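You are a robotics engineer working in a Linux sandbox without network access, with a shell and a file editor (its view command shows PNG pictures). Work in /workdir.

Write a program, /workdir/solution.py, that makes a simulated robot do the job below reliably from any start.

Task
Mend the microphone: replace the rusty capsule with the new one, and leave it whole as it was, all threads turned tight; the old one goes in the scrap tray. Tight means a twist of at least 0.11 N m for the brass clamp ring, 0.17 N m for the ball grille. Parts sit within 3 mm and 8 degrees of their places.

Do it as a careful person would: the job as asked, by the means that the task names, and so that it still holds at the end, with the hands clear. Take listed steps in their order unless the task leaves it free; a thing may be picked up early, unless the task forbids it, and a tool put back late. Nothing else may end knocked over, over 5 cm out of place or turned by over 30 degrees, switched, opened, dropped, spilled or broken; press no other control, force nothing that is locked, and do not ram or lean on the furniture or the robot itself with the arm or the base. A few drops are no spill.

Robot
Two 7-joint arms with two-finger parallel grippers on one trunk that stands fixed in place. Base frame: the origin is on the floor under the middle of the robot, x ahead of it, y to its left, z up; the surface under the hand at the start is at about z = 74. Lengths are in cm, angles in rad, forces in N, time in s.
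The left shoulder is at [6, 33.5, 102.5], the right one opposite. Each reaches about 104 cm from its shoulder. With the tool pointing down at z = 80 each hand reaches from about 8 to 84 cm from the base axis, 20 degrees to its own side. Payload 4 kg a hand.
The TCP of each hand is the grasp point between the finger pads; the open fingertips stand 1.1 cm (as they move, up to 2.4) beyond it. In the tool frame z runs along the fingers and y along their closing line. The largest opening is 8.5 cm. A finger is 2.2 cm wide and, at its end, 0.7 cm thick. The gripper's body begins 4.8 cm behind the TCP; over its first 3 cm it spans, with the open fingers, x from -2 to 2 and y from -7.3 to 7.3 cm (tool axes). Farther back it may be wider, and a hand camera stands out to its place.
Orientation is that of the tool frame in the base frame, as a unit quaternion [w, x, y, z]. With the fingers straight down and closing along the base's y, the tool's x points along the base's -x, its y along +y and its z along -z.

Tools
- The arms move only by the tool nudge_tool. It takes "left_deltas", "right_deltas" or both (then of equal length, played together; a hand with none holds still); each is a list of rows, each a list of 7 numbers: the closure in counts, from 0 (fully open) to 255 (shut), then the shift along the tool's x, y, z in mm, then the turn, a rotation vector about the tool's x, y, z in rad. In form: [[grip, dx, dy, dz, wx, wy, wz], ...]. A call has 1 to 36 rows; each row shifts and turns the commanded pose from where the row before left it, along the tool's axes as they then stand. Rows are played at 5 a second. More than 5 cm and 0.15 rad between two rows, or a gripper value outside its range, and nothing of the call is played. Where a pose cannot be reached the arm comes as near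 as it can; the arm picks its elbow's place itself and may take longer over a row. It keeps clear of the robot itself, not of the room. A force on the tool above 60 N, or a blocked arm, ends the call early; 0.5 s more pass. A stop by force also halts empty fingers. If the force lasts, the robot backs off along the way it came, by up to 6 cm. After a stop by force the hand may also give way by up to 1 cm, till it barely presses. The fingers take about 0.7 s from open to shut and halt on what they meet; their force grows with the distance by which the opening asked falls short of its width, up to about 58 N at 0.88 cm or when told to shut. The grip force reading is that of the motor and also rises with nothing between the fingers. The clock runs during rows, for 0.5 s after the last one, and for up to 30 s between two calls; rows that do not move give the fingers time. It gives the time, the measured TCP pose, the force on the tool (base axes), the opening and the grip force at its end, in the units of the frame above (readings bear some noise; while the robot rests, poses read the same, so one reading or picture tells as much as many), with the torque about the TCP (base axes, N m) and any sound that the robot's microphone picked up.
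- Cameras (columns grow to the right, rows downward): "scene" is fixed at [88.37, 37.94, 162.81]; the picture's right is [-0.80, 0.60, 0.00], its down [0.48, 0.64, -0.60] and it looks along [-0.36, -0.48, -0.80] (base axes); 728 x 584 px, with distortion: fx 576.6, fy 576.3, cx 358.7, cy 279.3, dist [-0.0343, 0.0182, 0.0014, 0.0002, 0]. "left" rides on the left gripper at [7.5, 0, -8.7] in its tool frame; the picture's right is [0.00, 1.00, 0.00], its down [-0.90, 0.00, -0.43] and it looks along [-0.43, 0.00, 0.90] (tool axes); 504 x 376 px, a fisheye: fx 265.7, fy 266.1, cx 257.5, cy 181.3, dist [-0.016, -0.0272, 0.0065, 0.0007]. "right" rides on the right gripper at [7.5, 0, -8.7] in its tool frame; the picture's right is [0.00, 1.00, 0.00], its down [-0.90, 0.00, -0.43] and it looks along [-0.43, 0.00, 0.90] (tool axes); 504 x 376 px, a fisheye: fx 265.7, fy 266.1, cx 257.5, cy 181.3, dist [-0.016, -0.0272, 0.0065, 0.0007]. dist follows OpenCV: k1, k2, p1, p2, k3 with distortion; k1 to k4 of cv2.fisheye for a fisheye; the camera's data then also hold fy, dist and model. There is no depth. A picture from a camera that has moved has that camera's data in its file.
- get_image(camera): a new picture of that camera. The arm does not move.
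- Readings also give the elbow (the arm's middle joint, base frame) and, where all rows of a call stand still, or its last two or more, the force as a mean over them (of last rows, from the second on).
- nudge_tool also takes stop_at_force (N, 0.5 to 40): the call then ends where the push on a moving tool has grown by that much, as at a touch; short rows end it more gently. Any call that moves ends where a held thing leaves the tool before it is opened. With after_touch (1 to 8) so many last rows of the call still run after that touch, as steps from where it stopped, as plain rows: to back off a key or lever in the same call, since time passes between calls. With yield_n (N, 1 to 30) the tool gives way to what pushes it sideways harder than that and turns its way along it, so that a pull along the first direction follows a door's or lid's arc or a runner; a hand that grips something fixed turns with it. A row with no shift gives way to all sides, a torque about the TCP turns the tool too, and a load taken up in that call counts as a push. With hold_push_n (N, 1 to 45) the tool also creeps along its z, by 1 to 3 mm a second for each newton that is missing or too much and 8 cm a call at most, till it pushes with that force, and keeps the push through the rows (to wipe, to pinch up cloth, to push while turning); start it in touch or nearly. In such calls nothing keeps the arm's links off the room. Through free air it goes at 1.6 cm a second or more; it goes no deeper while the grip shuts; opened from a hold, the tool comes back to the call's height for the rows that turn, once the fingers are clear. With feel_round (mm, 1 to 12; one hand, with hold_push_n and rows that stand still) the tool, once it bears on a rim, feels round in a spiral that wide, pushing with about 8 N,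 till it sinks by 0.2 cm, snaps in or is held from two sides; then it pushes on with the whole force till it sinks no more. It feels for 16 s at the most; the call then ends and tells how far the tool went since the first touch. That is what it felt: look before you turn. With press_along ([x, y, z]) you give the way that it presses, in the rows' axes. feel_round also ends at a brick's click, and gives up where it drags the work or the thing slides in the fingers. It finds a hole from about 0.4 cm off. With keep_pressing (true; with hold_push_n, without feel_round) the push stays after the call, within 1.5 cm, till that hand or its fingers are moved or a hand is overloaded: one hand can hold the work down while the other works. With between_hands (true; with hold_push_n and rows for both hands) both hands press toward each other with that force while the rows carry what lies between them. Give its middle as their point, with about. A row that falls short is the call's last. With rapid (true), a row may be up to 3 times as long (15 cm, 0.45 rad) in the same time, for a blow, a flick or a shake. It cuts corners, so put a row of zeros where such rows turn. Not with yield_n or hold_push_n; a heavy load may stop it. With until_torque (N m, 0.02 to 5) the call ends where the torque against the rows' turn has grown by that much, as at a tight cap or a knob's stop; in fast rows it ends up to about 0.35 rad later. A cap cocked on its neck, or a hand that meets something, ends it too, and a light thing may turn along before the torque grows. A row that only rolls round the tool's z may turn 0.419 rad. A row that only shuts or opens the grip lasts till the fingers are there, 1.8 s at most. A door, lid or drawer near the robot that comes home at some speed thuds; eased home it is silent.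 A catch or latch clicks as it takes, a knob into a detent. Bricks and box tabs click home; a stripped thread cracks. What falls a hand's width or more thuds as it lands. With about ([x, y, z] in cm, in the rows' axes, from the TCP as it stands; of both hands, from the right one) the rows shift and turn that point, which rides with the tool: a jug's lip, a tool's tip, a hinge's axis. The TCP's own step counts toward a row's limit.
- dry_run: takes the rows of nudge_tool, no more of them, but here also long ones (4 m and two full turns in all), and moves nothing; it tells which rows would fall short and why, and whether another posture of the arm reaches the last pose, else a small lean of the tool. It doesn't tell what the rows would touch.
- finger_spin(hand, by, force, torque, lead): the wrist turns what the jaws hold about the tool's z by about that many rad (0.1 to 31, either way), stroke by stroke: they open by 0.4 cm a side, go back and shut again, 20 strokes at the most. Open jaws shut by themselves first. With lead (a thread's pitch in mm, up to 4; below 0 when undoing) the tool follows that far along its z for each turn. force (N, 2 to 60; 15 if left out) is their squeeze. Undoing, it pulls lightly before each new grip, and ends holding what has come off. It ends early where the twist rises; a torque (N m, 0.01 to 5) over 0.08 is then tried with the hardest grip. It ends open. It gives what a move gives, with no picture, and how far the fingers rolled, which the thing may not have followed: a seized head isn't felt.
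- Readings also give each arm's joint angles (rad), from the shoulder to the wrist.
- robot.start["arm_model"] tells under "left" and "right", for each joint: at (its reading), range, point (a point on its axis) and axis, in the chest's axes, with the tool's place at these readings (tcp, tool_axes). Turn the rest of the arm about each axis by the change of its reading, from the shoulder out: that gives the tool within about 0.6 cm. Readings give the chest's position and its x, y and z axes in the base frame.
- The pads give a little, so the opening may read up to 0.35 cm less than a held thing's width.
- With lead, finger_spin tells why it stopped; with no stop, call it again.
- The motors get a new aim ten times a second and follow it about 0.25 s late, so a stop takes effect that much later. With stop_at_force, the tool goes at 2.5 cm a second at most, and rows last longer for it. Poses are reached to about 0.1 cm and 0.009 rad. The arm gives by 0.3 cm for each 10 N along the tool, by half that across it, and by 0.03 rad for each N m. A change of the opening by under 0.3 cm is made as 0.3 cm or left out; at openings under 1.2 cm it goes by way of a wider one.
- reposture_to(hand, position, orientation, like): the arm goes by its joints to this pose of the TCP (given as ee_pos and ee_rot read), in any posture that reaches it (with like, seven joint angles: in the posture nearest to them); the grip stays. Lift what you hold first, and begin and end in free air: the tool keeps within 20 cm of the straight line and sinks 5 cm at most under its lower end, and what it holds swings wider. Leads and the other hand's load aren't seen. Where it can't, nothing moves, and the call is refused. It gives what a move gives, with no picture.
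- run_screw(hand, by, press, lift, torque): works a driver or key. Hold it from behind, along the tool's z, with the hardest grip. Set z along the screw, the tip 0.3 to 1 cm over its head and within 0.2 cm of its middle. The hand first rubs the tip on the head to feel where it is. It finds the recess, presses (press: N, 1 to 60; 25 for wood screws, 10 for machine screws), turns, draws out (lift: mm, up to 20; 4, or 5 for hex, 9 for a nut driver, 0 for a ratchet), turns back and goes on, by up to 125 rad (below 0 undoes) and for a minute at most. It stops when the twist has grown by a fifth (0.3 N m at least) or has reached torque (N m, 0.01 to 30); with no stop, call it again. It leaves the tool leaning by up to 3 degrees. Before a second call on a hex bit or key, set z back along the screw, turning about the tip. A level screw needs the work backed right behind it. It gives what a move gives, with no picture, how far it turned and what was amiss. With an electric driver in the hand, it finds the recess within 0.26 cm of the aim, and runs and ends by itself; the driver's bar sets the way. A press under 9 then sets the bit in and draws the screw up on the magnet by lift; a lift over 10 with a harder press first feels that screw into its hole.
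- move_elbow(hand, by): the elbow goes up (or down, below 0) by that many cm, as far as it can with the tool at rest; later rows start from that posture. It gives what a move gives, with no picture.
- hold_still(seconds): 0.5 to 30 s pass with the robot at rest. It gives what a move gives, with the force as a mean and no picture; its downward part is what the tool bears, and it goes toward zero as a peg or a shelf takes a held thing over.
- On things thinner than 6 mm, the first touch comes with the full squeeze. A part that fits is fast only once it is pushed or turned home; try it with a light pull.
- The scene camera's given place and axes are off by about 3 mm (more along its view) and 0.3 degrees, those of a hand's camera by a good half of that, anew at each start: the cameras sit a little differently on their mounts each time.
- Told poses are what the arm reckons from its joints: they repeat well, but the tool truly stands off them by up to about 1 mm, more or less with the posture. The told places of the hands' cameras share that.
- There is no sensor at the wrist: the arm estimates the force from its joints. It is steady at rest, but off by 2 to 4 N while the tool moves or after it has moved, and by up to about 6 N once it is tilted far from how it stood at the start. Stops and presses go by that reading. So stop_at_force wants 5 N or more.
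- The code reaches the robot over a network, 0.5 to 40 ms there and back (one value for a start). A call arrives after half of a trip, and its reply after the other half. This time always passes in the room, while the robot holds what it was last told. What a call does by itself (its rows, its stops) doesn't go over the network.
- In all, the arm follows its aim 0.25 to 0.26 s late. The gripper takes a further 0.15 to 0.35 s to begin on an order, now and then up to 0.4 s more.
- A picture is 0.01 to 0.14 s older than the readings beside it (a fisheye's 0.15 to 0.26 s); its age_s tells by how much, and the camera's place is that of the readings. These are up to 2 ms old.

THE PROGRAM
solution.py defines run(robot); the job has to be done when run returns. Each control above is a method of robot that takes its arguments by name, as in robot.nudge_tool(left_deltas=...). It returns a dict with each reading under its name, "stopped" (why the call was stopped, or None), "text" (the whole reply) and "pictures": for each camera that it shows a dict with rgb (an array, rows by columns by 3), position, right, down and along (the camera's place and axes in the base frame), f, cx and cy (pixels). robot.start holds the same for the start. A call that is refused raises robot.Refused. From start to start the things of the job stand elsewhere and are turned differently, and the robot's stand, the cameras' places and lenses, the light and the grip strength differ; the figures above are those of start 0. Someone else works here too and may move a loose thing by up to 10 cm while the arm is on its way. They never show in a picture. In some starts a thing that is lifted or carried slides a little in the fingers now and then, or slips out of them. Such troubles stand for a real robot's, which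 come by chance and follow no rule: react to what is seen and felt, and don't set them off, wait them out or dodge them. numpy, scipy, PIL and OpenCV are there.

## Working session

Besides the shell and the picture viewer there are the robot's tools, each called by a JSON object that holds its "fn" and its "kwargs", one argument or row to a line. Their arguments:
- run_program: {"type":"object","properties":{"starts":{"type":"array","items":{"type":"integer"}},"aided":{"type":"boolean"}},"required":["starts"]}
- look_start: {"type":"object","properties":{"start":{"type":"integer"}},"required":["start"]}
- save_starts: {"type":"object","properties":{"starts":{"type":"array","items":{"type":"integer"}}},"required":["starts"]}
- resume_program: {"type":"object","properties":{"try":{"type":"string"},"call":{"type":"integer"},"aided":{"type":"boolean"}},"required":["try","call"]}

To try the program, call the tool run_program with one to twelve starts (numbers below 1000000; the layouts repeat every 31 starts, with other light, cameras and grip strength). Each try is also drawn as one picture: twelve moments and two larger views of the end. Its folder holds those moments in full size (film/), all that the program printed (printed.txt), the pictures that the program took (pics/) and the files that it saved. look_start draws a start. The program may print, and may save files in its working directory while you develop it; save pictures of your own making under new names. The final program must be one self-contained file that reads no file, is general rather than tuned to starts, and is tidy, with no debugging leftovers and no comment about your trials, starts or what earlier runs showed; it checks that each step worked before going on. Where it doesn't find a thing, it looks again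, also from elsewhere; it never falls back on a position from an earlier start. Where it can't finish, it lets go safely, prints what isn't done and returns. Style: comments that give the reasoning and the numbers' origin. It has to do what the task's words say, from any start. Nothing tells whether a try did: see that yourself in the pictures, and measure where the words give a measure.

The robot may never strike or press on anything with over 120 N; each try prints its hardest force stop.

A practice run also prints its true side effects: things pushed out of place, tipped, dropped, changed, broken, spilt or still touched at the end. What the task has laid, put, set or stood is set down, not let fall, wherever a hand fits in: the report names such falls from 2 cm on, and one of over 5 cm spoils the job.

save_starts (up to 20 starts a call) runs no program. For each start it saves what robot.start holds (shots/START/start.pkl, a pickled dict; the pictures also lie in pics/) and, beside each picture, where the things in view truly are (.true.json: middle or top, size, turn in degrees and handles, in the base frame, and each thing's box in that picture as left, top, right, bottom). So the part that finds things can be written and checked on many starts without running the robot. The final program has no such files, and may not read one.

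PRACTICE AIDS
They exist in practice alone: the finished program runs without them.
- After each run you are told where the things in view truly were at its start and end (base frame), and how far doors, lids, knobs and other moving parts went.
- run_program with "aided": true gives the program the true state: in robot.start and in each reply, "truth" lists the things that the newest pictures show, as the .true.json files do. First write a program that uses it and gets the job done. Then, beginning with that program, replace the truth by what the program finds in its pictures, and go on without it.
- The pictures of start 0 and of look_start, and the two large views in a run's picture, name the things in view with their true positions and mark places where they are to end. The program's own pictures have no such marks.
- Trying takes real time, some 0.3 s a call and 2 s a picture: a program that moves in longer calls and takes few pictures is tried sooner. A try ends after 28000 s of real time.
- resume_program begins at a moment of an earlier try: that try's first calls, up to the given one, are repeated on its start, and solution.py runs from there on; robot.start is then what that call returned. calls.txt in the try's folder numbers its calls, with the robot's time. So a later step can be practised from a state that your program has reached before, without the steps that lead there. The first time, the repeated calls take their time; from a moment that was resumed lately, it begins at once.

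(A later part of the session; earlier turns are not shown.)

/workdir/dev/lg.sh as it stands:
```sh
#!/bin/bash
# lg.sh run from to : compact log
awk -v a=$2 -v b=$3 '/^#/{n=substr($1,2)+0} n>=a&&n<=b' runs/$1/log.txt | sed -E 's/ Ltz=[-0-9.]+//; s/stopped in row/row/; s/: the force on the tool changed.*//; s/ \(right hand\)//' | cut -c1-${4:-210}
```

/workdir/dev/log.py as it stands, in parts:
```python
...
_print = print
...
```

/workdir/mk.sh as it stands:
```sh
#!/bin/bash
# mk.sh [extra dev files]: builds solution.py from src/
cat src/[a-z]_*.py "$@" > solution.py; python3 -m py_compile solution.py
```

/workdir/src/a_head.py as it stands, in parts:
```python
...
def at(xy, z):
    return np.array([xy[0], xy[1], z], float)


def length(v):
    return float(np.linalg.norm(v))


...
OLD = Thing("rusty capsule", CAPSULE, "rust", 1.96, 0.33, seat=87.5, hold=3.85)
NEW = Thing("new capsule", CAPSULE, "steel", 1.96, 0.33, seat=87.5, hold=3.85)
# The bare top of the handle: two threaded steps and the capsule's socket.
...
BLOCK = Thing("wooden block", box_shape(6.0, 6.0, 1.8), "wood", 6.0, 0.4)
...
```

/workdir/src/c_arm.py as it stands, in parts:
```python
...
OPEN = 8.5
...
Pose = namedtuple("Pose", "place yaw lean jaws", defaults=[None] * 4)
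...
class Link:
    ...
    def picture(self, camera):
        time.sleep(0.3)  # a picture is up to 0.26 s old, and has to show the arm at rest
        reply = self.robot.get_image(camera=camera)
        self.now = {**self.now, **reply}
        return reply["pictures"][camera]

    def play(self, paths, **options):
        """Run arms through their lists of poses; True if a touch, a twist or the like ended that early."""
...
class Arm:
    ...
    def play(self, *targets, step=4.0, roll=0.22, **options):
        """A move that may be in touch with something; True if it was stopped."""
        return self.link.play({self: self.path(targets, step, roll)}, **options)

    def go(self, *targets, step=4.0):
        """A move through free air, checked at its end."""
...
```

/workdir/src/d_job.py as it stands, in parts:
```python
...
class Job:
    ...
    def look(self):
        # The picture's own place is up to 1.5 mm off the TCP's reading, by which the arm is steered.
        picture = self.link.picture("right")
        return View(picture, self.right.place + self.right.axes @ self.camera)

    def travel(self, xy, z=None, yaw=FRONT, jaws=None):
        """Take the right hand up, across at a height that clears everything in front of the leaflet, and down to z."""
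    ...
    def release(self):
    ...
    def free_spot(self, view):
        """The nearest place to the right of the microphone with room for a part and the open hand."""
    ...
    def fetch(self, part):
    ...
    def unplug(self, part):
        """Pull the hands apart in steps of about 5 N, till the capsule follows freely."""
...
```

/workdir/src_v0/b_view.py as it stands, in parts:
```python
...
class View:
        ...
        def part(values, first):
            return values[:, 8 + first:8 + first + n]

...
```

```bash
cd /workdir && for r in 145 146 147; do echo "== $r"; grep -B7 -A14 "PRINT Trouble" runs/028_start$r/log.txt | grep -v recover | sed -E 's/ Lz=.*Ltz=[-0-9.]+//; s/ [STLH]\[[^ ]*//g; s/: the (held|force).*(measured one|tool got)//' | cut -c1-220; done; dev/lg.sh 028_start152 84 104; cat dev/mont.py
```

```text
== 145
     find wooden block [ 62.25 -10.61  74.  ] q=0.91
     find ball grille [ 66.66 -20.35  74.  ] q=0.54
     find clamp ring [ 68.08 -30.78  74.  ] q=0.79
     find pop filter [ 58.22 -26.79  74.  ] q=1.00
#103 t=236.9 (7) mount:capsule/fetch:capsule/travel R p=[62.2,-10.62,82.75] j7=-0.28 f=[1.5,-0.2,0.9] tz=-0.07 w=8.53 ff=0.1
#104 PIC right mount:capsule/fetch:capsule 
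     fit fetch [ 62.25 -10.61  74.9 ] -> [ 62.34 -10.69  74.9 ] q=0.30
PRINT Trouble: the new capsule isn't where it was.
#105 PIC scene  
#106 PIC right  
#107 PIC left  
#111 t=242.3 (2) mount:capsule/fetch:capsule/search/travel R p=[62.26,-10.63,95.48] j7=-0.30 f=[1.3,-1.1,-0.9] tz=-0.27 w=8.53 ff=0.2
#112 PIC right mount:capsule/fetch:capsule/search 
     find wooden block [ 62.28 -10.71  74.  ] q=0.92
     find ball grille [ 66.69 -20.46  74.  ] q=0.53
     find clamp ring [ 68.12 -30.87  74.  ] q=0.79
     find pop filter [ 58.28 -26.85  74.  ] q=1.00
#113 t=244.8 (6) mount:capsule/fetch:capsule/travel R p=[62.35,-10.71,82.73] j7=-0.27 f=[-0.4,0.1,0.2] tz=-0.03 w=8.53 ff=0.0
#114 PIC right mount:capsule/fetch:capsule 
--
#135 PIC right mount:ring/fetch:ring/search N[64.0,6.0,89.3]y71t0
     find clamp ring [ 68.08 -30.72  74.  ] q=0.98
     find ball grille [ 66.53 -20.26  74.  ] q=0.52
     find pop filter [ 58.16 -26.76  74.  ] q=0.98
#136 t=277.1 (9) mount:ring/fetch:ring/travel R p=[68.15,-30.76,80.71] j7=0.46 f=[1.0,-0.6,0.2] tz=-0.1 w=8.53 ff=0.1 TRUTH R[68.6,-33.9,74.7]y145t0
#137 PIC right mount:ring/fetch:ring R[69.3,-37.8,74.7]y143t0
     fit fetch [ 68.08 -30.72  74.  ] -> [ 67.28 -31.52  74.  ] q=0.00
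PRINT Trouble: the clamp ring isn't where it was.
#138 PIC scene  
#139 PIC right  
#140 PIC left  
#144 t=283.2 (6) mount:ring/fetch:ring/search/travel R p=[68.12,-30.67,95.58] j7=-0.02 f=[1.4,-1.3,-0.6] tz=-0.21 w=8.53 ff=0.1
#145 PIC right mount:ring/fetch:ring/search 
     find clamp ring [ 69.32 -37.87  74.  ] q=0.89
     find ball grille [ 66.53 -20.2   74.  ] q=0.51
     find pop filter [ 58.28 -26.73  74.  ] q=0.94
#146 t=285.7 (10) mount:ring/fetch:ring/travel R p=[69.39,-37.8,80.73] j7=0.10 f=[0.9,-0.2,1.8] tz=-0.14 w=8.53 ff=0.0
#147 PIC right mount:ring/fetch:ring 
     fit fetch [ 69.32 -37.87  74.  ] -> [ 69.23 -37.82  74.  ] q=0.97
== 146
     find wooden block [ 61.94 -18.77  74.  ] q=1.00
     find ball grille [ 70.04 -12.63  74.  ] q=0.37
     find clamp ring [ 58.07 -31.82  74.  ] q=0.84
     find pop filter [ 68.08 -27.81  74.  ] q=0.99
#102 t=224.8 (7) mount:capsule/fetch:capsule/travel R p=[61.96,-18.72,82.73] j7=-0.16 f=[0.4,-0.8,-1.2] tz=-0.04 w=8.52 ff=0.2
#103 PIC right mount:capsule/fetch:capsule 
     fit fetch [ 61.94 -18.77  74.9 ] -> [ 62.15 -18.78  74.9 ] q=0.30
PRINT Trouble: the new capsule isn't where it was.
#104 PIC scene  
#105 PIC right  
#106 PIC left  
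#110 t=230.2 (2) mount:capsule/fetch:capsule/search/travel R p=[61.96,-18.71,95.54] j7=-0.18 f=[-0.3,-0.7,-1.3] tz=-0.09 w=8.52 ff=0.1
#111 PIC right mount:capsule/fetch:capsule/search 
     find wooden block [ 61.98 -18.76  74.  ] q=0.99
     find ball grille none
     find clamp ring [ 58.13 -31.8   74.  ] q=0.78
     find pop filter [ 68.13 -27.78  74.  ] q=0.98
#112 t=232.9 (8) mount:capsule/fetch:capsule/travel R p=[62.0,-18.72,82.86] j7=-0.16 f=[0.5,-3.1,-0.5] tz=-0.04 w=8.52 ff=0.1
#113 PIC right mount:capsule/fetch:capsule 
--
#179 PIC right mount:filter 
#180 t=354.1 (15) mount:grille/fetch:grille/search/travel R p=[69.89,-12.57,95.52] j7=-0.30 f=[1.4,1.6,-1.0] tz=0.06 w=8.52 ff=0.0
#181 PIC right mount:grille/fetch:grille/search 
     find ball grille [ 69.93 -12.67  74.  ] q=0.47
#182 t=356.1 (10) mount:grille/fetch:grille/travel R p=[69.93,-12.75,81.32] j7=-0.29 f=[1.2,-0.4,-0.1] tz=-0.04 w=8.52 ff=0.0 TRUTH G[75.0,-9.0,76.9]y113t0
#183 PIC right mount:grille/fetch:grille 
     fit fetch [ 69.93 -12.67  74.  ] -> [ 69.02 -13.56  74.  ] q=0.02
PRINT Trouble: the ball grille isn't where it was.
#184 PIC scene  
#185 PIC right  
#186 PIC left  
#190 t=361.5 (4) mount:grille/fetch:grille/search/travel R p=[69.9,-12.68,95.46] j7=-0.30 f=[1.2,-2.1,-1.1] tz=0.09 w=8.52 ff=0.0
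#191 PIC right mount:grille/fetch:grille/search 
     find ball grille [75.15 -8.9  74.  ] q=0.33
#192 t=363.9 (9) mount:grille/fetch:grille/travel R p=[75.14,-8.91,81.25] j7=-0.33 f=[0.1,-1.5,-1.3] tz=-0.06 w=8.52 ff=0.0
#193 PIC right mount:grille/fetch:grille 
     fit fetch [75.15 -8.9  74.  ] -> [74.94 -8.96 74.  ] q=0.42
#194 t=366.8 (15) mount:grille/fetch:grille R p=[74.91,-8.97,77.19] j7=-0.33 f=[0.6,-0.8,-1.3] tz=0.01 w=7.12 ff=0.1
#195 t=368.8 (12) mount:grille/fetch:grille R p=[74.92,-8.97,77.33] j7=-0.33 f=[1.2,-1.1,0.7] tz=0.06 w=5.24 ff=22.0
== 147
#184 PIC right mount:filter 
#185 t=377.1 (15) mount:grille/fetch:grille/search/travel R p=[57.98,-27.78,95.5] j7=-0.12 f=[0.3,-0.4,0.6] tz=-0.01 w=8.48 ff=0.2
#186 PIC right mount:grille/fetch:grille/search 
     find ball grille [ 58.03 -27.88  74.  ] q=0.44
#187 t=379.1 (9) mount:grille/fetch:grille/travel R p=[58.04,-27.89,81.32] j7=-0.13 f=[2.1,0.0,-0.2] tz=-0.04 w=8.48 ff=0.4 TRUTH G[60.9,-23.7,76.9]y37t0
#188 PIC right mount:grille/fetch:grille 
     fit fetch [ 58.03 -27.88  74.  ] -> [ 58.78 -27.05  74.  ] q=0.04
PRINT Trouble: the ball grille isn't where it was.
#189 PIC scene  
#190 PIC right  
#191 PIC left  
#195 t=384.5 (4) mount:grille/fetch:grille/search/travel R p=[58.0,-27.87,95.41] j7=-0.12 f=[0.4,1.3,0.5] tz=0.02 w=8.48 ff=0.1
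#196 PIC right mount:grille/fetch:grille/search 
     find ball grille [ 61.   -23.75  74.  ] q=0.48
#197 t=388.8 (22) mount:grille/fetch:grille/travel R p=[61.0,-23.72,81.27] j7=-1.53 f=[0.4,0.4,1.3] tz=0.03 w=8.48 ff=0.0
#198 PIC right mount:grille/fetch:grille 
     fit fetch [ 61.   -23.75  74.  ] -> [ 61.01 -23.83  74.  ] q=0.58
#199 t=391.7 (12) mount:grille/fetch:grille R p=[60.94,-23.76,77.26] j7=-1.52 f=[-0.7,-0.6,0.9] tz=0.06 w=7.2 ff=0.0
#200 t=393.5 (11) mount:grille/fetch:grille/grip:grille R p=[60.98,-23.77,77.3] j7=-1.52 f=[-0.2,0.0,-0.2] tz=0.04 w=5.2 ff=37.9 TRUTH G[61.0,-23.7,76.9]y37t0
#84 PIC right scrap/set_down:capsule O[68.4,12.5,79.0]y90t11
#85 t=196.0 (6) scrap/set_down:capsule R p=[67.79,12.36,78.14] j7=-0.62 f=[-0.6,-0.1,0.4] tz=-0.04 w=1.96 ff=54.1 Lz=114.97 Lfz=-0.4 STOP row 10
#86 t=197.1 (3) scrap/set_down:capsule R p=[67.78,12.36,78.13] j7=-0.62 f=[-0.5,-0.2,-0.3] tz=-0.06 w=3.6 ff=0.0 Lz=114.97 Lfz=-0.5 TRUTH O[68.7,12.7,76.2]y89t1
#87 t=199.8 (5) scrap/search/travel R p=[63.7,12.79,95.52] j7=-0.65 f=[-0.5,-0.5,-1.6] tz=0.06 w=8.52 ff=0.1 Lz=114.97 Lfz=-0.7 TRUTH O[68.7,12.8,76.2]y89t0
#88 PIC right scrap/search 
     find scrap tray [68.66 12.79 74.  ] q=0.95
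PRINT Trouble: the rusty capsule isn't in the tray.
#89 PIC scene  
#90 PIC right  
#91 PIC left  
#92 t=201.9 (1) recover R p=[63.7,12.79,95.53] j7=-0.65 f=[-0.5,-0.6,-1.5] tz=0.04 w=8.52 ff=0.1 Lz=114.97 Lfz=-0.5
#93 t=202.7 (2) recover/travel R p=[63.7,12.79,95.53] j7=-0.65 f=[-0.4,-0.2,-1.6] tz=0.04 w=8.52 ff=0.1 Lz=114.97 Lfz=-0.6
#94 t=203.6 (2) scrap/fetch:capsule/search/travel R p=[68.44,12.85,95.56] j7=-0.61 f=[-0.6,0.8,-1.3] tz=-0.2 w=8.52 ff=0.1 Lz=114.97 Lfz=-0.5
#95 PIC right scrap/fetch:capsule/search 
     find rusty capsule none
#96 PIC scene scrap/fetch:capsule/search/lookouts 
     find rusty capsule none
#97 t=207.6 (6) scrap/fetch:capsule/search/travel R p=[63.9,-18.93,102.96] j7=-0.22 f=[-0.2,1.1,-2.4] tz=0.01 w=8.52 ff=0.0 Lz=114.97 Lfz=-0.1
#98 PIC right scrap/fetch:capsule/search 
     find rusty capsule none
#99 t=210.0 (4) scrap/fetch:capsule/search/travel R p=[63.85,4.12,102.94] j7=-0.56 f=[-0.4,-0.6,-0.4] tz=-0.14 w=8.52 ff=0.1 Lz=114.98 Lfz=0.2
#100 PIC right scrap/fetch:capsule/search 
     find rusty capsule none
#101 t=213.2 (6) scrap/fetch:capsule/search/travel R p=[61.85,-38.99,102.98] j7=0.12 f=[-0.1,1.4,-1.2] tz=-0.1 w=8.52 ff=0.0 Lz=114.97 Lfz=0.0
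#102 PIC right scrap/fetch:capsule/search 
     find rusty capsule none
#103 t=215.2 (4) scrap/fetch:capsule/search/travel R p=[71.89,-23.96,102.91] j7=-0.13 f=[-1.0,0.0,-0.9] tz=0.23 w=8.52 ff=0.0 Lz=114.98 Lfz=0.1
#104 PIC right scrap/fetch:capsule/search 
     find rusty capsule none
PRINT Trouble: the rusty capsule wasn't found.
import sys,pickle,cv2,numpy as np,glob,os
def load(f):
    if f.endswith('.pkl'):
        return pickle.load(open(f,'rb'))['pic']['rgb'][:,:,::-1].copy()
    return cv2.imread(f)
def mont(fs,out='v/a.png',cols=2,scale=2,crop=None):
    ims=[]
    for f in fs:
        im=load(f)
        if crop: im=im[crop[1]:crop[3],crop[0]:crop[2]]
        im=cv2.resize(im,None,fx=scale,fy=scale,interpolation=cv2.INTER_CUBIC if scale>1 else cv2.INTER_AREA)
        cv2.putText(im,os.path.basename(f)[:-4],(5,15),0,.5,(0,255,255),1)
        ims.append(im)
    H=max(i.shape[0] for i in ims);W=max(i.shape[1] for i in ims)
    ims=[cv2.copyMakeBorder(i,0,H-i.shape[0],0,W-i.shape[1],0) for i in ims]
    while len(ims)%cols: ims.append(np.zeros_like(ims[0]))
    cv2.imwrite(out,np.vstack([np.hstack(ims[i:i+cols]) for i in range(0,len(ims),cols)]))
if __name__=='__main__':
    import argparse
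    a=argparse.ArgumentParser();a.add_argument('fs',nargs='+');a.add_argument('-c',type=int,default=2);a.add_argument('-s',type=float,default=2);a.add_argument('-r');a.add_argument('-o',default='v/a.png')
    a=a.parse_args()
    mont(a.fs,a.o,a.c,a.s,list(map(int,a.r.split(','))) if a.r else None)
```

```bash
cd /workdir && python3 dev/mont.py runs/028_start152/p088.pkl runs/028_start145/p104.pkl runs/028_start146/p103.pkl runs/028_start146/p191.pkl runs/028_start146/p111.pkl runs/028_start141/p$(grep -E "PIC right scrap/search" runs/028_start141/log.txt | sed -E 's/#([0-9]+).*/\1/' | xargs printf %03d).pkl -c 2 -s 1.6
```

```text
(no output)
```

View /workdir/v/a.png

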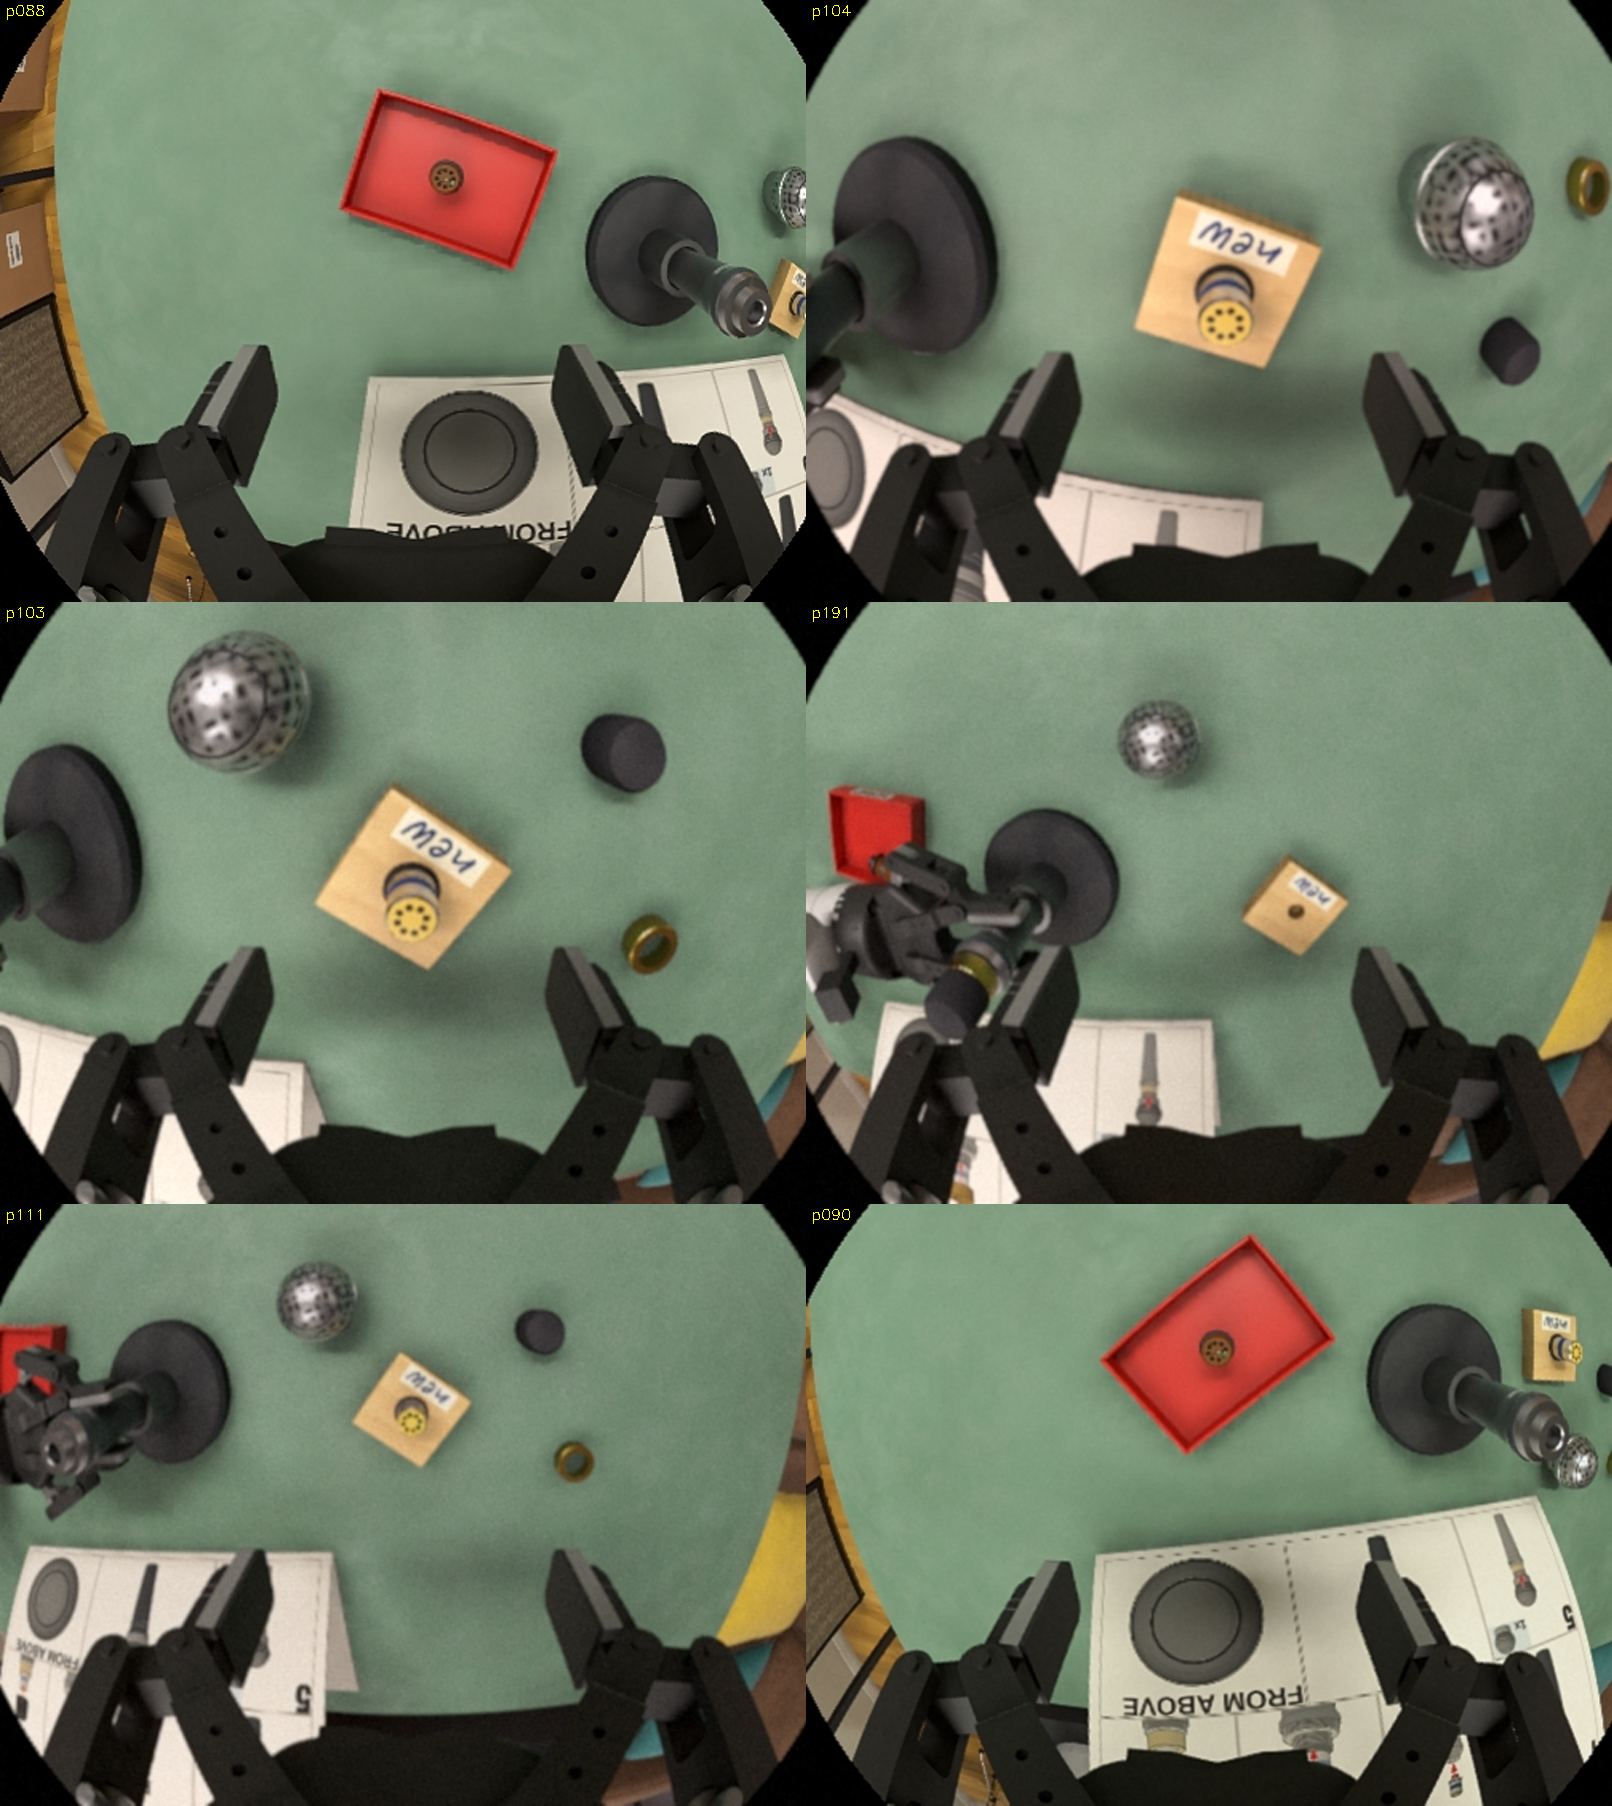

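```bash
cd /workdir && cat > dev/drops.py <<'E'

# ---- dev experiment: let capsules go during their lift, and see where they land
def _where_is(job, name):
    for cam in ('right', 'scene', 'left'):
        job.link.picture(cam)
        for t in job.link.now.get('truth', []):
            if t['name'] == name and 'centre' in t: return np.array(t['centre']), t['tilt']
    return None, None
def _drop(job, part, z0, h):
    arm = job.right; xy = arm.aim.place[:2]
    arm.play(Pose(at(xy, z0 + h - 0.7)), step=0.5)
    arm.play(Pose(at(xy, z0 + h + 2), jaws=part.width + 0.8), step=0.5)
    job.held = None
    job.travel(xy, yaw=arm.aim.yaw, jaws=OPEN)
    c, tilt = _where_is(job, part.name)
    _print(f'{part.name} let go at {h:.1f}: {None if c is None else (c - at(xy, 0)).round(1)} tilt {tilt}')
    return c, tilt
def _shots(job, c):
    if c is None: return
    for d, z in (((0, 0), 95.5), ((-4, -9), 100), ((0, 0), 82.5)):
        if z < 90 and (length(c[:2] - job.axis) < 12 or c[0] < job.axis[0] - 6): continue
        job.travel(c[:2] + d, z, jaws=OPEN); job.link.picture('right')
def _scrap(job):
    arm = job.right; rng = np.random.default_rng(int(abs(job.link.robot.start['right_ee_pos'][0]) * 100))
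    for h in rng.permutation([2, 3.5, 5]):
        job.unplug(OLD)
        c, tilt = _drop(job, OLD, OLD.seat + OLD.hold, h)
        if c is None or c[2] < 88 or tilt > 20: break
    job.release()
    c, tilt = _where_is(job, OLD.name); _print(f'after release {None if c is None else (c - at(job.axis, 0)).round(1)} tilt {tilt}')
    _shots(job, c)
    for h in list(rng.permutation([2, 3.5, 5])) + [0]:
        job.unused = True; job.places[NEW] = job.places[BLOCK]
        job.fetch(NEW); z0 = arm.aim.place[2] - 3
        if not h:
            job.travel(job.axis + (-3, -18)); spot = job.free_spot(job.look()); job.travel(spot, 85)
            a = rng.uniform(0, 6.28); arm.go(Pose(at(spot, 79.5), lean=0.45 * np.array([np.cos(a), np.sin(a), 0]))); arm.play(Pose(jaws=5)); job.held = None
            job.travel(spot); c, tilt = _where_is(job, NEW.name); _print('toppled', c, tilt); break
        arm.play(Pose(at(arm.aim.place, z0 + 1)))
        c, tilt = _drop(job, NEW, z0, h)
        if c is None or tilt > 20: break
    _shots(job, c)
    raise SystemExit
Job.scrap = _scrap
E
sed -i 's/^NEW = Thing("new capsule"/NEW = Thing("new capsule"/' src/a_head.py; cp src/a_head.py /tmp/a_head.bak; cat > dev/low.py <<'E'
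NEW.least = 0.2
E
./mk.sh dev/log.py dev/drops.py dev/low.py; grep -n "truth" dev/log.py | head -3 >/dev/null
```

```text
(no output)
```

{"fn": "run_program", "kwargs": {
  "starts": [155,156,157,158,159,160,161,162,163,164,165,166],
  "aided": true
}}

```text
start 155: the program ran to its end; ended at 300 s after 166 calls; force stops 0; side effects: mr block tipped; picture: runs/029_start155/film.png
truly, at the start (base frame, cm): new capsule middle [55.9, -19.2, 76.7], turned 54.0 degrees; ball grille middle [59.0, -4.0, 89.7], turned 90.0 degrees; scrap tray top [57.3, 21.7, 74.4], turned 82.0 degrees; microphone leaflet middle [33.9, -12.4, 87.3], turned 89.0 degrees; capsule block middle [55.9, -19.2, 74.9], turned 54.0 degrees; microphone handle middle [59.0, -4.0, 82.0], turned 90.0 degrees; scrap tray middle [57.3, 21.7, 75.2], turned 82.0 degrees; service stand middle [59.0, -4.0, 76.8], turned 90.0 degrees
truly, at the end (base frame, cm): black pop filter middle [62.4, -27.3, 75.4], turned 106.0 degrees; new capsule middle [54.3, -13.5, 75.1], turned 120.0 degrees; brass clamp ring middle [53.2, -32.2, 74.7], turned 110.0 degrees; ball grille middle [66.2, -17.3, 76.9], turned 27.0 degrees; rusty capsule middle [59.0, -4.0, 89.4], turned 97.0 degrees; scrap tray top [57.3, 21.7, 74.4], turned 82.0 degrees; microphone leaflet middle [33.9, -12.4, 87.3], turned 89.0 degrees; capsule block middle [54.8, -18.4, 74.9], turned 40.0 degrees; microphone handle middle [59.0, -4.0, 82.0], turned 91.0 degrees; service stand middle [59.0, -4.0, 76.8], turned 90.0 degrees
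rusty capsule let go at 5.0: [-0.  -0.1 89.4] tilt 0
rusty capsule let go at 2.0: [-0.  -0.1 89.6] tilt 1
rusty capsule let go at 3.5: [-0.  -0.2 89.5] tilt 1
after release [-0.1 -0.  89.4] tilt 0
new capsule let go at 3.5: [-0.1 -0.2 76.7] tilt 0
new capsule let go at 2.0: [-0.1 -0.1 76.7] tilt 0
new capsule let go at 5.0: [-1.7  5.6 75.1] tilt 95
real 1334 s, cpu 5 s

start 156: the program ran to its end; ended at 298 s after 173 calls; force stops 0; side effects: none; picture: runs/029_start156/film.png
truly, at the start (base frame, cm): new capsule middle [66.9, -14.6, 76.7], turned 75.0 degrees; ball grille middle [64.0, 1.0, 89.7], turned 90.0 degrees; scrap tray top [68.7, 19.5, 74.4], turned 114.0 degrees; microphone leaflet middle [38.0, -1.3, 87.3], turned 93.0 degrees; microphone handle middle [64.0, 1.0, 82.0], turned 90.0 degrees; scrap tray middle [68.7, 19.5, 75.2], turned 114.0 degrees; service stand middle [64.0, 1.0, 76.8], turned 90.0 degrees
truly, at the end (base frame, cm): black pop filter middle [68.2, -25.2, 75.4], turned 76.0 degrees; new capsule middle [61.9, -31.6, 75.1], turned 121.0 degrees; brass clamp ring middle [58.3, -12.7, 74.7], turned 136.0 degrees; ball grille middle [58.6, -21.3, 76.9], turned 109.0 degrees; rusty capsule middle [64.0, 1.0, 89.4], turned 91.0 degrees; scrap tray top [68.7, 19.5, 74.4], turned 114.0 degrees; capsule block middle [66.8, -14.5, 74.9], turned 75.0 degrees; microphone handle middle [64.0, 1.0, 82.0], turned 91.0 degrees; service stand middle [64.0, 1.0, 76.8], turned 90.0 degrees; microphone leaflet middle [38.0, -1.3, 87.3], turned 93.0 degrees
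rusty capsule let go at 3.5: [-0.  -0.  89.6] tilt 0
rusty capsule let go at 5.0: [-0.  -0.1 89.6] tilt 0
rusty capsule let go at 2.0: [-0.  -0.2 89.6] tilt 0
after release [-0.1 -0.1 89.4] tilt 0
new capsule let go at 2.0: [-0.  -0.  76.7] tilt 0
new capsule let go at 5.0: [-0.2  0.  76.7] tilt 0
new capsule let go at 3.5: [ 0.1  0.1 76.7] tilt 0
toppled [ 61.9 -31.6  75.1] 95
real 1297 s, cpu 5 s

start 157: the program ran to its end; ended at 246 s after 129 calls; force stops 0; side effects: none; picture: runs/029_start157/film.png
truly, at the start (base frame, cm): new capsule middle [63.0, -11.1, 76.7], turned 62.0 degrees; ball grille middle [64.0, 1.0, 89.7], turned 90.0 degrees; scrap tray top [68.8, 22.2, 74.4], turned 70.0 degrees; microphone leaflet middle [42.8, -0.8, 87.3], turned 101.0 degrees; microphone handle middle [64.0, 1.0, 82.0], turned 90.0 degrees; capsule block middle [63.0, -11.1, 74.9], turned 62.0 degrees; service stand middle [64.0, 1.0, 76.8], turned 90.0 degrees
truly, at the end (base frame, cm): black pop filter middle [53.7, -47.5, 75.4], turned 0.0 degrees; new capsule middle [56.6, -35.3, 75.1], turned 9.0 degrees; brass clamp ring middle [67.8, -31.7, 74.7], turned 141.0 degrees; ball grille middle [67.0, -21.2, 76.9], turned 109.0 degrees; rusty capsule middle [64.0, 1.0, 89.4], turned 61.0 degrees; scrap tray top [68.8, 22.2, 74.4], turned 70.0 degrees
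rusty capsule let go at 5.0: [-0.  -0.  89.6] tilt 0
rusty capsule let go at 2.0: [-0.  -0.  89.5] tilt 0
rusty capsule let go at 3.5: [-0.  -0.  89.5] tilt 0
after release [-0.1  0.1 89.4] tilt 0
new capsule let go at 5.0: [ -6.5 -24.3  75.1] tilt 95
real 1123 s, cpu 3 s

start 158: the program ran to its end; ended at 298 s after 167 calls; force stops 0; side effects: none; picture: runs/029_start158/film.png
truly, at the start (base frame, cm): new capsule middle [62.2, -28.2, 76.7], turned 71.0 degrees; ball grille middle [59.0, -9.0, 89.7], turned 90.0 degrees; scrap tray top [61.9, 16.6, 74.4], turned 68.0 degrees; microphone leaflet middle [38.3, -4.9, 87.3], turned 85.0 degrees; microphone handle middle [59.0, -9.0, 82.0], turned 90.0 degrees; service stand middle [59.0, -9.0, 76.8], turned 90.0 degrees
truly, at the end (base frame, cm): black pop filter middle [50.3, -34.6, 75.4], turned 69.0 degrees; new capsule middle [62.5, -27.0, 75.1], turned -32.0 degrees; brass clamp ring middle [67.0, -38.0, 74.7], turned 100.0 degrees; ball grille middle [53.2, -22.7, 76.9], turned 26.0 degrees; rusty capsule middle [59.0, -9.0, 89.4], turned 77.0 degrees; scrap tray top [61.9, 16.6, 74.4], turned 68.0 degrees; capsule block middle [53.9, -37.7, 74.9], turned 42.0 degrees; microphone handle middle [59.0, -8.9, 82.0], turned 91.0 degrees; service stand middle [59.0, -9.0, 76.8], turned 90.0 degrees; microphone leaflet middle [38.3, -4.9, 87.3], turned 85.0 degrees; scrap tray middle [61.9, 16.6, 75.2], turned 68.0 degrees
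rusty capsule let go at 5.0: [-0.  -0.  89.4] tilt 0
rusty capsule let go at 3.5: [-0.  -0.2 89.6] tilt 0
rusty capsule let go at 2.0: [-0.  -0.1 89.6] tilt 0
after release [-0.  -0.1 89.4] tilt 0
new capsule let go at 5.0: [-0.   0.  76.7] tilt 0
new capsule let go at 3.5: [-0.1  0.1 76.7] tilt 0
new capsule let go at 2.0: [ 0.5  1.4 75.1] tilt 95
real 1333 s, cpu 5 s

start 159: the program ran to its end; ended at 321 s after 181 calls; force stops 0; side effects: none; picture: runs/029_start159/film.png
truly, at the start (base frame, cm): new capsule middle [64.3, -20.8, 76.7], turned 94.0 degrees; ball grille middle [59.0, -4.0, 89.7], turned 90.0 degrees; scrap tray top [64.3, 17.6, 74.4], turned 109.0 degrees; microphone leaflet middle [36.2, -12.0, 87.3], turned 80.0 degrees; microphone handle middle [59.0, -4.0, 82.0], turned 90.0 degrees; scrap tray middle [64.3, 17.6, 75.2], turned 109.0 degrees; service stand middle [59.0, -4.0, 76.8], turned 90.0 degrees; capsule block middle [64.3, -20.8, 74.9], turned 94.0 degrees
truly, at the end (base frame, cm): black pop filter middle [56.7, -28.2, 75.4], turned 91.0 degrees; new capsule middle [51.9, -42.7, 75.1], turned -26.0 degrees; brass clamp ring middle [66.5, -32.3, 74.7], turned 114.0 degrees; ball grille middle [53.5, -18.0, 76.9], turned 28.0 degrees; rusty capsule middle [59.1, -4.1, 89.4], turned 65.0 degrees; scrap tray top [64.3, 17.6, 74.4], turned 109.0 degrees; capsule block middle [64.7, -20.8, 74.9], turned 94.0 degrees; microphone leaflet middle [36.2, -12.0, 87.3], turned 80.0 degrees
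rusty capsule let go at 5.0: [ 0.  -0.  89.4] tilt 0
rusty capsule let go at 2.0: [ 0.  -0.  89.4] tilt 0
rusty capsule let go at 3.5: [ 0.  -0.  89.6] tilt 0
after release [ 0.  -0.  89.4] tilt 0
new capsule let go at 2.0: [-0.1 -0.  76.7] tilt 0
new capsule let go at 3.5: [ 0.5 -0.1 76.7] tilt 0
new capsule let go at 5.0: [-0.  -0.3 76.7] tilt 0
toppled [ 51.9 -42.7  75.1] 95
real 1434 s, cpu 5 s

start 160: the program ran to its end; ended at 264 s after 142 calls; force stops 0; side effects: none; picture: runs/029_start160/film.png
truly, at the start (base frame, cm): new capsule middle [63.8, -24.1, 76.7], turned 100.0 degrees; ball grille middle [59.0, -9.0, 89.7], turned 90.0 degrees; scrap tray top [59.5, 13.1, 74.4], turned 98.0 degrees; microphone leaflet middle [36.9, -10.4, 87.3], turned 97.0 degrees; microphone handle middle [59.0, -9.0, 82.0], turned 90.0 degrees; capsule block middle [63.8, -24.1, 74.9], turned 100.0 degrees; service stand middle [59.0, -9.0, 76.8], turned 90.0 degrees
truly, at the end (base frame, cm): black pop filter middle [58.4, -32.8, 75.4], turned 93.0 degrees; new capsule middle [50.9, -22.6, 75.1], turned 178.0 degrees; brass clamp ring middle [66.7, -39.1, 74.7], turned 110.0 degrees; ball grille middle [53.9, -23.3, 76.9], turned 20.0 degrees; rusty capsule middle [59.1, -8.9, 89.4], turned 102.0 degrees; scrap tray top [59.5, 13.1, 74.4], turned 98.0 degrees; microphone leaflet middle [36.8, -10.4, 87.3], turned 96.0 degrees; microphone handle middle [59.0, -9.0, 82.0], turned 90.0 degrees; capsule block middle [64.7, -23.8, 74.9], turned 102.0 degrees; service stand middle [59.0, -9.0, 76.8], turned 90.0 degrees
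rusty capsule let go at 2.0: [ 0.1 -0.1 89.4] tilt 0
rusty capsule let go at 3.5: [ 0.1 -0.1 89.4] tilt 0
rusty capsule let go at 5.0: [ 0.1 -0.1 89.6] tilt 1
after release [ 0.2  0.1 89.4] tilt 0
new capsule let go at 3.5: [ 0.  -0.1 76.7] tilt 0
new capsule let go at 2.0: [-13.    1.4  75.1] tilt 95
real 1178 s, cpu 4 s

start 161: the program ran to its end; ended at 325 s after 185 calls; force stops 0; side effects: none; picture: runs/029_start161/film.png
truly, at the start (base frame, cm): new capsule middle [61.8, -24.3, 76.7], turned 61.0 degrees; ball grille middle [59.0, -9.0, 89.7], turned 90.0 degrees; scrap tray top [62.1, 11.8, 74.4], turned 76.0 degrees; microphone leaflet middle [36.5, -5.1, 87.3], turned 79.0 degrees; microphone handle middle [59.0, -9.0, 82.0], turned 90.0 degrees; scrap tray middle [62.1, 11.8, 75.2], turned 76.0 degrees; service stand middle [59.0, -9.0, 76.8], turned 90.0 degrees
truly, at the end (base frame, cm): black pop filter middle [66.7, -33.6, 75.4], turned 92.0 degrees; new capsule middle [65.8, -45.5, 75.1], turned -112.0 degrees; brass clamp ring middle [58.2, -39.5, 74.7], turned 110.0 degrees; ball grille middle [53.2, -30.0, 76.9], turned 21.0 degrees; rusty capsule middle [59.1, -9.0, 89.4], turned 59.0 degrees; scrap tray top [62.1, 11.8, 74.4], turned 76.0 degrees; capsule block middle [61.6, -24.4, 74.9], turned 60.0 degrees; microphone handle middle [59.1, -9.0, 82.0], turned 91.0 degrees; service stand middle [59.1, -9.0, 76.8], turned 90.0 degrees
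rusty capsule let go at 5.0: [-0.  -0.2 89.4] tilt 0
rusty capsule let go at 3.5: [-0.  -0.3 89.6] tilt 0
rusty capsule let go at 2.0: [-0.  -0.3 89.6] tilt 0
after release [-0.  -0.2 89.4] tilt 0
new capsule let go at 2.0: [-0.  -0.1 76.7] tilt 0
new capsule let go at 3.5: [ 0.   0.1 76.7] tilt 0
new capsule let go at 5.0: [-0.  -0.1 76.7] tilt 0
toppled [ 65.8 -45.5  75.1] 95
real 1517 s, cpu 5 s

start 162: the program ran to its end; ended at 232 s after 111 calls; force stops 0; side effects: mr old was dropped, not set down; picture: runs/029_start162/film.png
truly, at the start (base frame, cm): new capsule middle [59.9, -22.9, 76.7], turned 110.0 degrees; ball grille middle [59.0, -9.0, 89.7], turned 90.0 degrees; scrap tray top [59.7, 14.5, 74.4], turned 102.0 degrees; microphone leaflet middle [39.0, -11.8, 87.3], turned 90.0 degrees; scrap tray middle [59.7, 14.5, 75.2], turned 102.0 degrees; microphone handle middle [59.0, -9.0, 82.0], turned 90.0 degrees; service stand middle [59.0, -9.0, 76.8], turned 90.0 degrees
truly, at the end (base frame, cm): black pop filter middle [66.1, -31.4, 75.4], turned 95.0 degrees; new capsule middle [50.4, -0.2, 75.1], turned 13.0 degrees; brass clamp ring middle [60.2, -40.2, 74.7], turned 99.0 degrees; ball grille middle [53.4, -31.8, 76.9], turned 29.0 degrees; rusty capsule middle [71.8, -7.5, 75.1], turned 91.0 degrees; scrap tray top [59.7, 14.5, 74.4], turned 102.0 degrees; microphone leaflet middle [39.0, -11.8, 87.3], turned 90.0 degrees; microphone handle middle [59.0, -9.0, 82.0], turned 90.0 degrees; service stand middle [59.0, -9.0, 76.8], turned 90.0 degrees; capsule block middle [59.7, -22.1, 74.9], turned 110.0 degrees; scrap tray middle [59.7, 14.5, 75.2], turned 102.0 degrees
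rusty capsule let go at 5.0: [12.8  1.5 75.1] tilt 95
after release [12.8  1.5 75.1] tilt 95
new capsule let go at 3.5: [-9.5 22.6 75.1] tilt 95
real 1059 s, cpu 3 s

start 163: the program ran to its end; ended at 310 s after 176 calls; force stops 0; side effects: mr old is still touched; picture: runs/029_start163/film.png
truly, at the start (base frame, cm): new capsule middle [61.0, -17.2, 76.7], turned 70.0 degrees; ball grille middle [59.0, -4.0, 89.7], turned 90.0 degrees; scrap tray top [63.2, 17.1, 74.4], turned 57.0 degrees; microphone leaflet middle [36.6, -1.5, 87.3], turned 103.0 degrees; microphone handle middle [59.0, -4.0, 82.0], turned 90.0 degrees; capsule block middle [61.0, -17.2, 74.9], turned 70.0 degrees; service stand middle [59.0, -4.0, 76.8], turned 90.0 degrees
truly, at the end (base frame, cm): black pop filter middle [65.9, -26.1, 75.4], turned 99.0 degrees; new capsule middle [63.4, -31.1, 75.8], turned -37.0 degrees; brass clamp ring middle [58.5, -33.7, 74.7], turned 112.0 degrees; ball grille middle [53.4, -24.5, 76.9], turned 18.0 degrees; rusty capsule middle [59.0, -3.9, 90.3], turned 75.0 degrees; scrap tray top [63.2, 17.1, 74.4], turned 57.0 degrees; microphone handle middle [59.0, -4.0, 82.0], turned 90.0 degrees; service stand middle [59.0, -4.0, 76.8], turned 90.0 degrees; capsule block middle [60.6, -12.9, 75.8], turned 76.0 degrees; microphone leaflet middle [36.6, -1.5, 87.3], turned 103.0 degrees; scrap tray middle [63.2, 17.1, 75.2], turned 57.0 degrees
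rusty capsule let go at 3.5: [ 0.  -0.2 89.5] tilt 0
rusty capsule let go at 2.0: [ 0.  -0.1 89.5] tilt 0
rusty capsule let go at 5.0: [ 0.  -0.1 89.6] tilt 0
after release [-0.1 -0.1 89.4] tilt 0
new capsule let go at 2.0: [-0.1  0.  76.7] tilt 0
new capsule let go at 3.5: [-0.  -0.2 76.7] tilt 0
new capsule let go at 5.0: [  2.5 -13.9  75.8] tilt 0
Trouble: the new capsule isn't where it was.
robot)
         ~~~~^^^^^^^
  File "solution.py", line 925, in run
    Job(robot).run()
    ~~~~~~~~~~~~~~^^
  File "solution.py", line 917, in run
    while steps and self.attempt(*steps[0][1:]):
                    ~~~~~~~~~~~~^^^^^^^^^^^^^^^
  File "solution.py", line 1018, in _logattempt
    return _attempt(self, step, *a)
  File "solution.py", line 900, in attempt
    step(*arguments)
    ~~~~^^^^^^^^^^^^
  File "solution.py", line 1057, in _scrap
    job.unplug(OLD)
    ~~~~~~~~~~^^^^^
  File "solution.py", line 716, in unplug
    return self.press_handle(0)
           ~~~~~~~~~~~~~~~~~^^^
  File "solution.py", line 580, in press_handle
    self.left.play(Pose(at(self.left.aim.place, self.hold_z - 0.055 * force), lean=self.left.aim.lean))
                                                ~~~~~~~~~~~~^~~~~~~~~~~~~~~
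TypeError: unsupported operand type(s) for -: 'NoneType' and 'float'

real 1482 s, cpu 5 s

start 164: the program ran to its end; ended at 317 s after 175 calls; force stops 0; side effects: none; picture: runs/029_start164/film.png
truly, at the start (base frame, cm): new capsule middle [70.9, -30.7, 76.7], turned 81.0 degrees; ball grille middle [69.0, -14.0, 89.7], turned 90.0 degrees; scrap tray top [71.6, 3.0, 74.4], turned 111.0 degrees; microphone leaflet middle [49.6, -9.0, 87.3], turned 92.0 degrees
truly, at the end (base frame, cm): black pop filter middle [73.3, -41.3, 75.4], turned 90.0 degrees; new capsule middle [61.8, -58.7, 75.1], turned -118.0 degrees; brass clamp ring middle [65.3, -48.6, 74.7], turned 130.0 degrees; ball grille middle [63.2, -38.1, 76.9], turned 116.0 degrees; rusty capsule middle [69.1, -14.0, 89.4], turned 81.0 degrees; scrap tray top [71.6, 3.0, 74.4], turned 111.0 degrees
rusty capsule let go at 3.5: [ 0.1 -0.1 89.5] tilt 0
rusty capsule let go at 5.0: [ 0.1 -0.1 89.6] tilt 0
rusty capsule let go at 2.0: [ 0.1 -0.1 89.4] tilt 0
after release [ 0.1  0.  89.4] tilt 0
new capsule let go at 3.5: [-0.1  0.  76.7] tilt 0
new capsule let go at 2.0: [-0.1 -0.1 76.7] tilt 0
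new capsule let go at 5.0: [-0.   0.1 76.7] tilt 0
toppled [ 61.8 -58.7  75.1] 95
real 1467 s, cpu 5 s

start 165: the program ran to its end; ended at 327 s after 186 calls; force stops 0; side effects: none; picture: runs/029_start165/film.png
truly, at the start (base frame, cm): new capsule middle [62.0, -19.1, 76.7], turned 89.0 degrees; ball grille middle [59.0, -4.0, 89.7], turned 90.0 degrees; scrap tray top [60.0, 17.5, 74.4], turned 57.0 degrees; microphone leaflet middle [36.6, -4.8, 87.3], turned 80.0 degrees; microphone handle middle [59.0, -4.0, 82.0], turned 90.0 degrees; scrap tray middle [60.0, 17.5, 75.2], turned 57.0 degrees
truly, at the end (base frame, cm): black pop filter middle [66.3, -28.8, 75.4], turned 87.0 degrees; new capsule middle [67.5, -34.5, 75.1], turned 1.0 degrees; brass clamp ring middle [57.5, -35.1, 74.7], turned 110.0 degrees; ball grille middle [52.9, -25.5, 76.9], turned 17.0 degrees; rusty capsule middle [59.1, -4.1, 89.4], turned 103.0 degrees; scrap tray top [60.0, 17.5, 74.4], turned 57.0 degrees; capsule block middle [62.0, -18.8, 74.9], turned 89.0 degrees; microphone handle middle [59.1, -4.0, 82.0], turned 90.0 degrees; service stand middle [59.1, -4.0, 76.8], turned 90.0 degrees; microphone leaflet middle [36.6, -4.8, 87.3], turned 80.0 degrees
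rusty capsule let go at 5.0: [ 0.3 -0.1 89.6] tilt 0
rusty capsule let go at 3.5: [ 0.3  0.  89.6] tilt 0
rusty capsule let go at 2.0: [ 0.3 -0.1 89.6] tilt 0
after release [ 0.2 -0.1 89.4] tilt 0
new capsule let go at 2.0: [ 0.  -0.  76.7] tilt 0
new capsule let go at 3.5: [ 0.1 -0.1 76.7] tilt 0
new capsule let go at 5.0: [-0.1 -0.1 76.7] tilt 0
toppled [ 67.5 -34.5  75.1] 95
real 1429 s, cpu 5 s

start 166: the program ran to its end; ended at 327 s after 183 calls; force stops 0; side effects: none; picture: runs/029_start166/film.png
truly, at the start (base frame, cm): new capsule middle [57.7, -22.8, 76.7], turned 90.0 degrees; ball grille middle [59.0, -4.0, 89.7], turned 90.0 degrees; scrap tray top [58.4, 20.9, 74.4], turned 58.0 degrees; microphone leaflet middle [36.6, -1.8, 87.3], turned 82.0 degrees; microphone handle middle [59.0, -4.0, 82.0], turned 90.0 degrees; scrap tray middle [58.4, 20.9, 75.2], turned 58.0 degrees; capsule block middle [57.7, -22.8, 74.9], turned 90.0 degrees
truly, at the end (base frame, cm): black pop filter middle [66.4, -28.9, 75.4], turned 79.0 degrees; new capsule middle [64.3, -38.7, 75.1], turned 76.0 degrees; brass clamp ring middle [53.6, -33.0, 74.7], turned 110.0 degrees; ball grille middle [66.3, -17.2, 76.9], turned 18.0 degrees; rusty capsule middle [59.0, -4.0, 89.4], turned 118.0 degrees; scrap tray top [58.4, 20.9, 74.4], turned 58.0 degrees; capsule block middle [57.8, -22.8, 74.9], turned 90.0 degrees; microphone handle middle [59.0, -4.0, 82.0], turned 91.0 degrees; service stand middle [59.0, -4.0, 76.8], turned 90.0 degrees
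rusty capsule let go at 3.5: [-0.  -0.1 89.4] tilt 0
rusty capsule let go at 5.0: [-0.  -0.1 89.6] tilt 1
rusty capsule let go at 2.0: [-0.  -0.1 89.4] tilt 0
after release [-0.1 -0.  89.4] tilt 0
new capsule let go at 2.0: [-0.  -0.1 76.7] tilt 0
new capsule let go at 5.0: [-0.   0.  76.7] tilt 0
new capsule let go at 3.5: [ 0.   0.  76.7] tilt 0
toppled [ 64.3 -38.7  75.1] 95
real 1556 s, cpu 5 s
```

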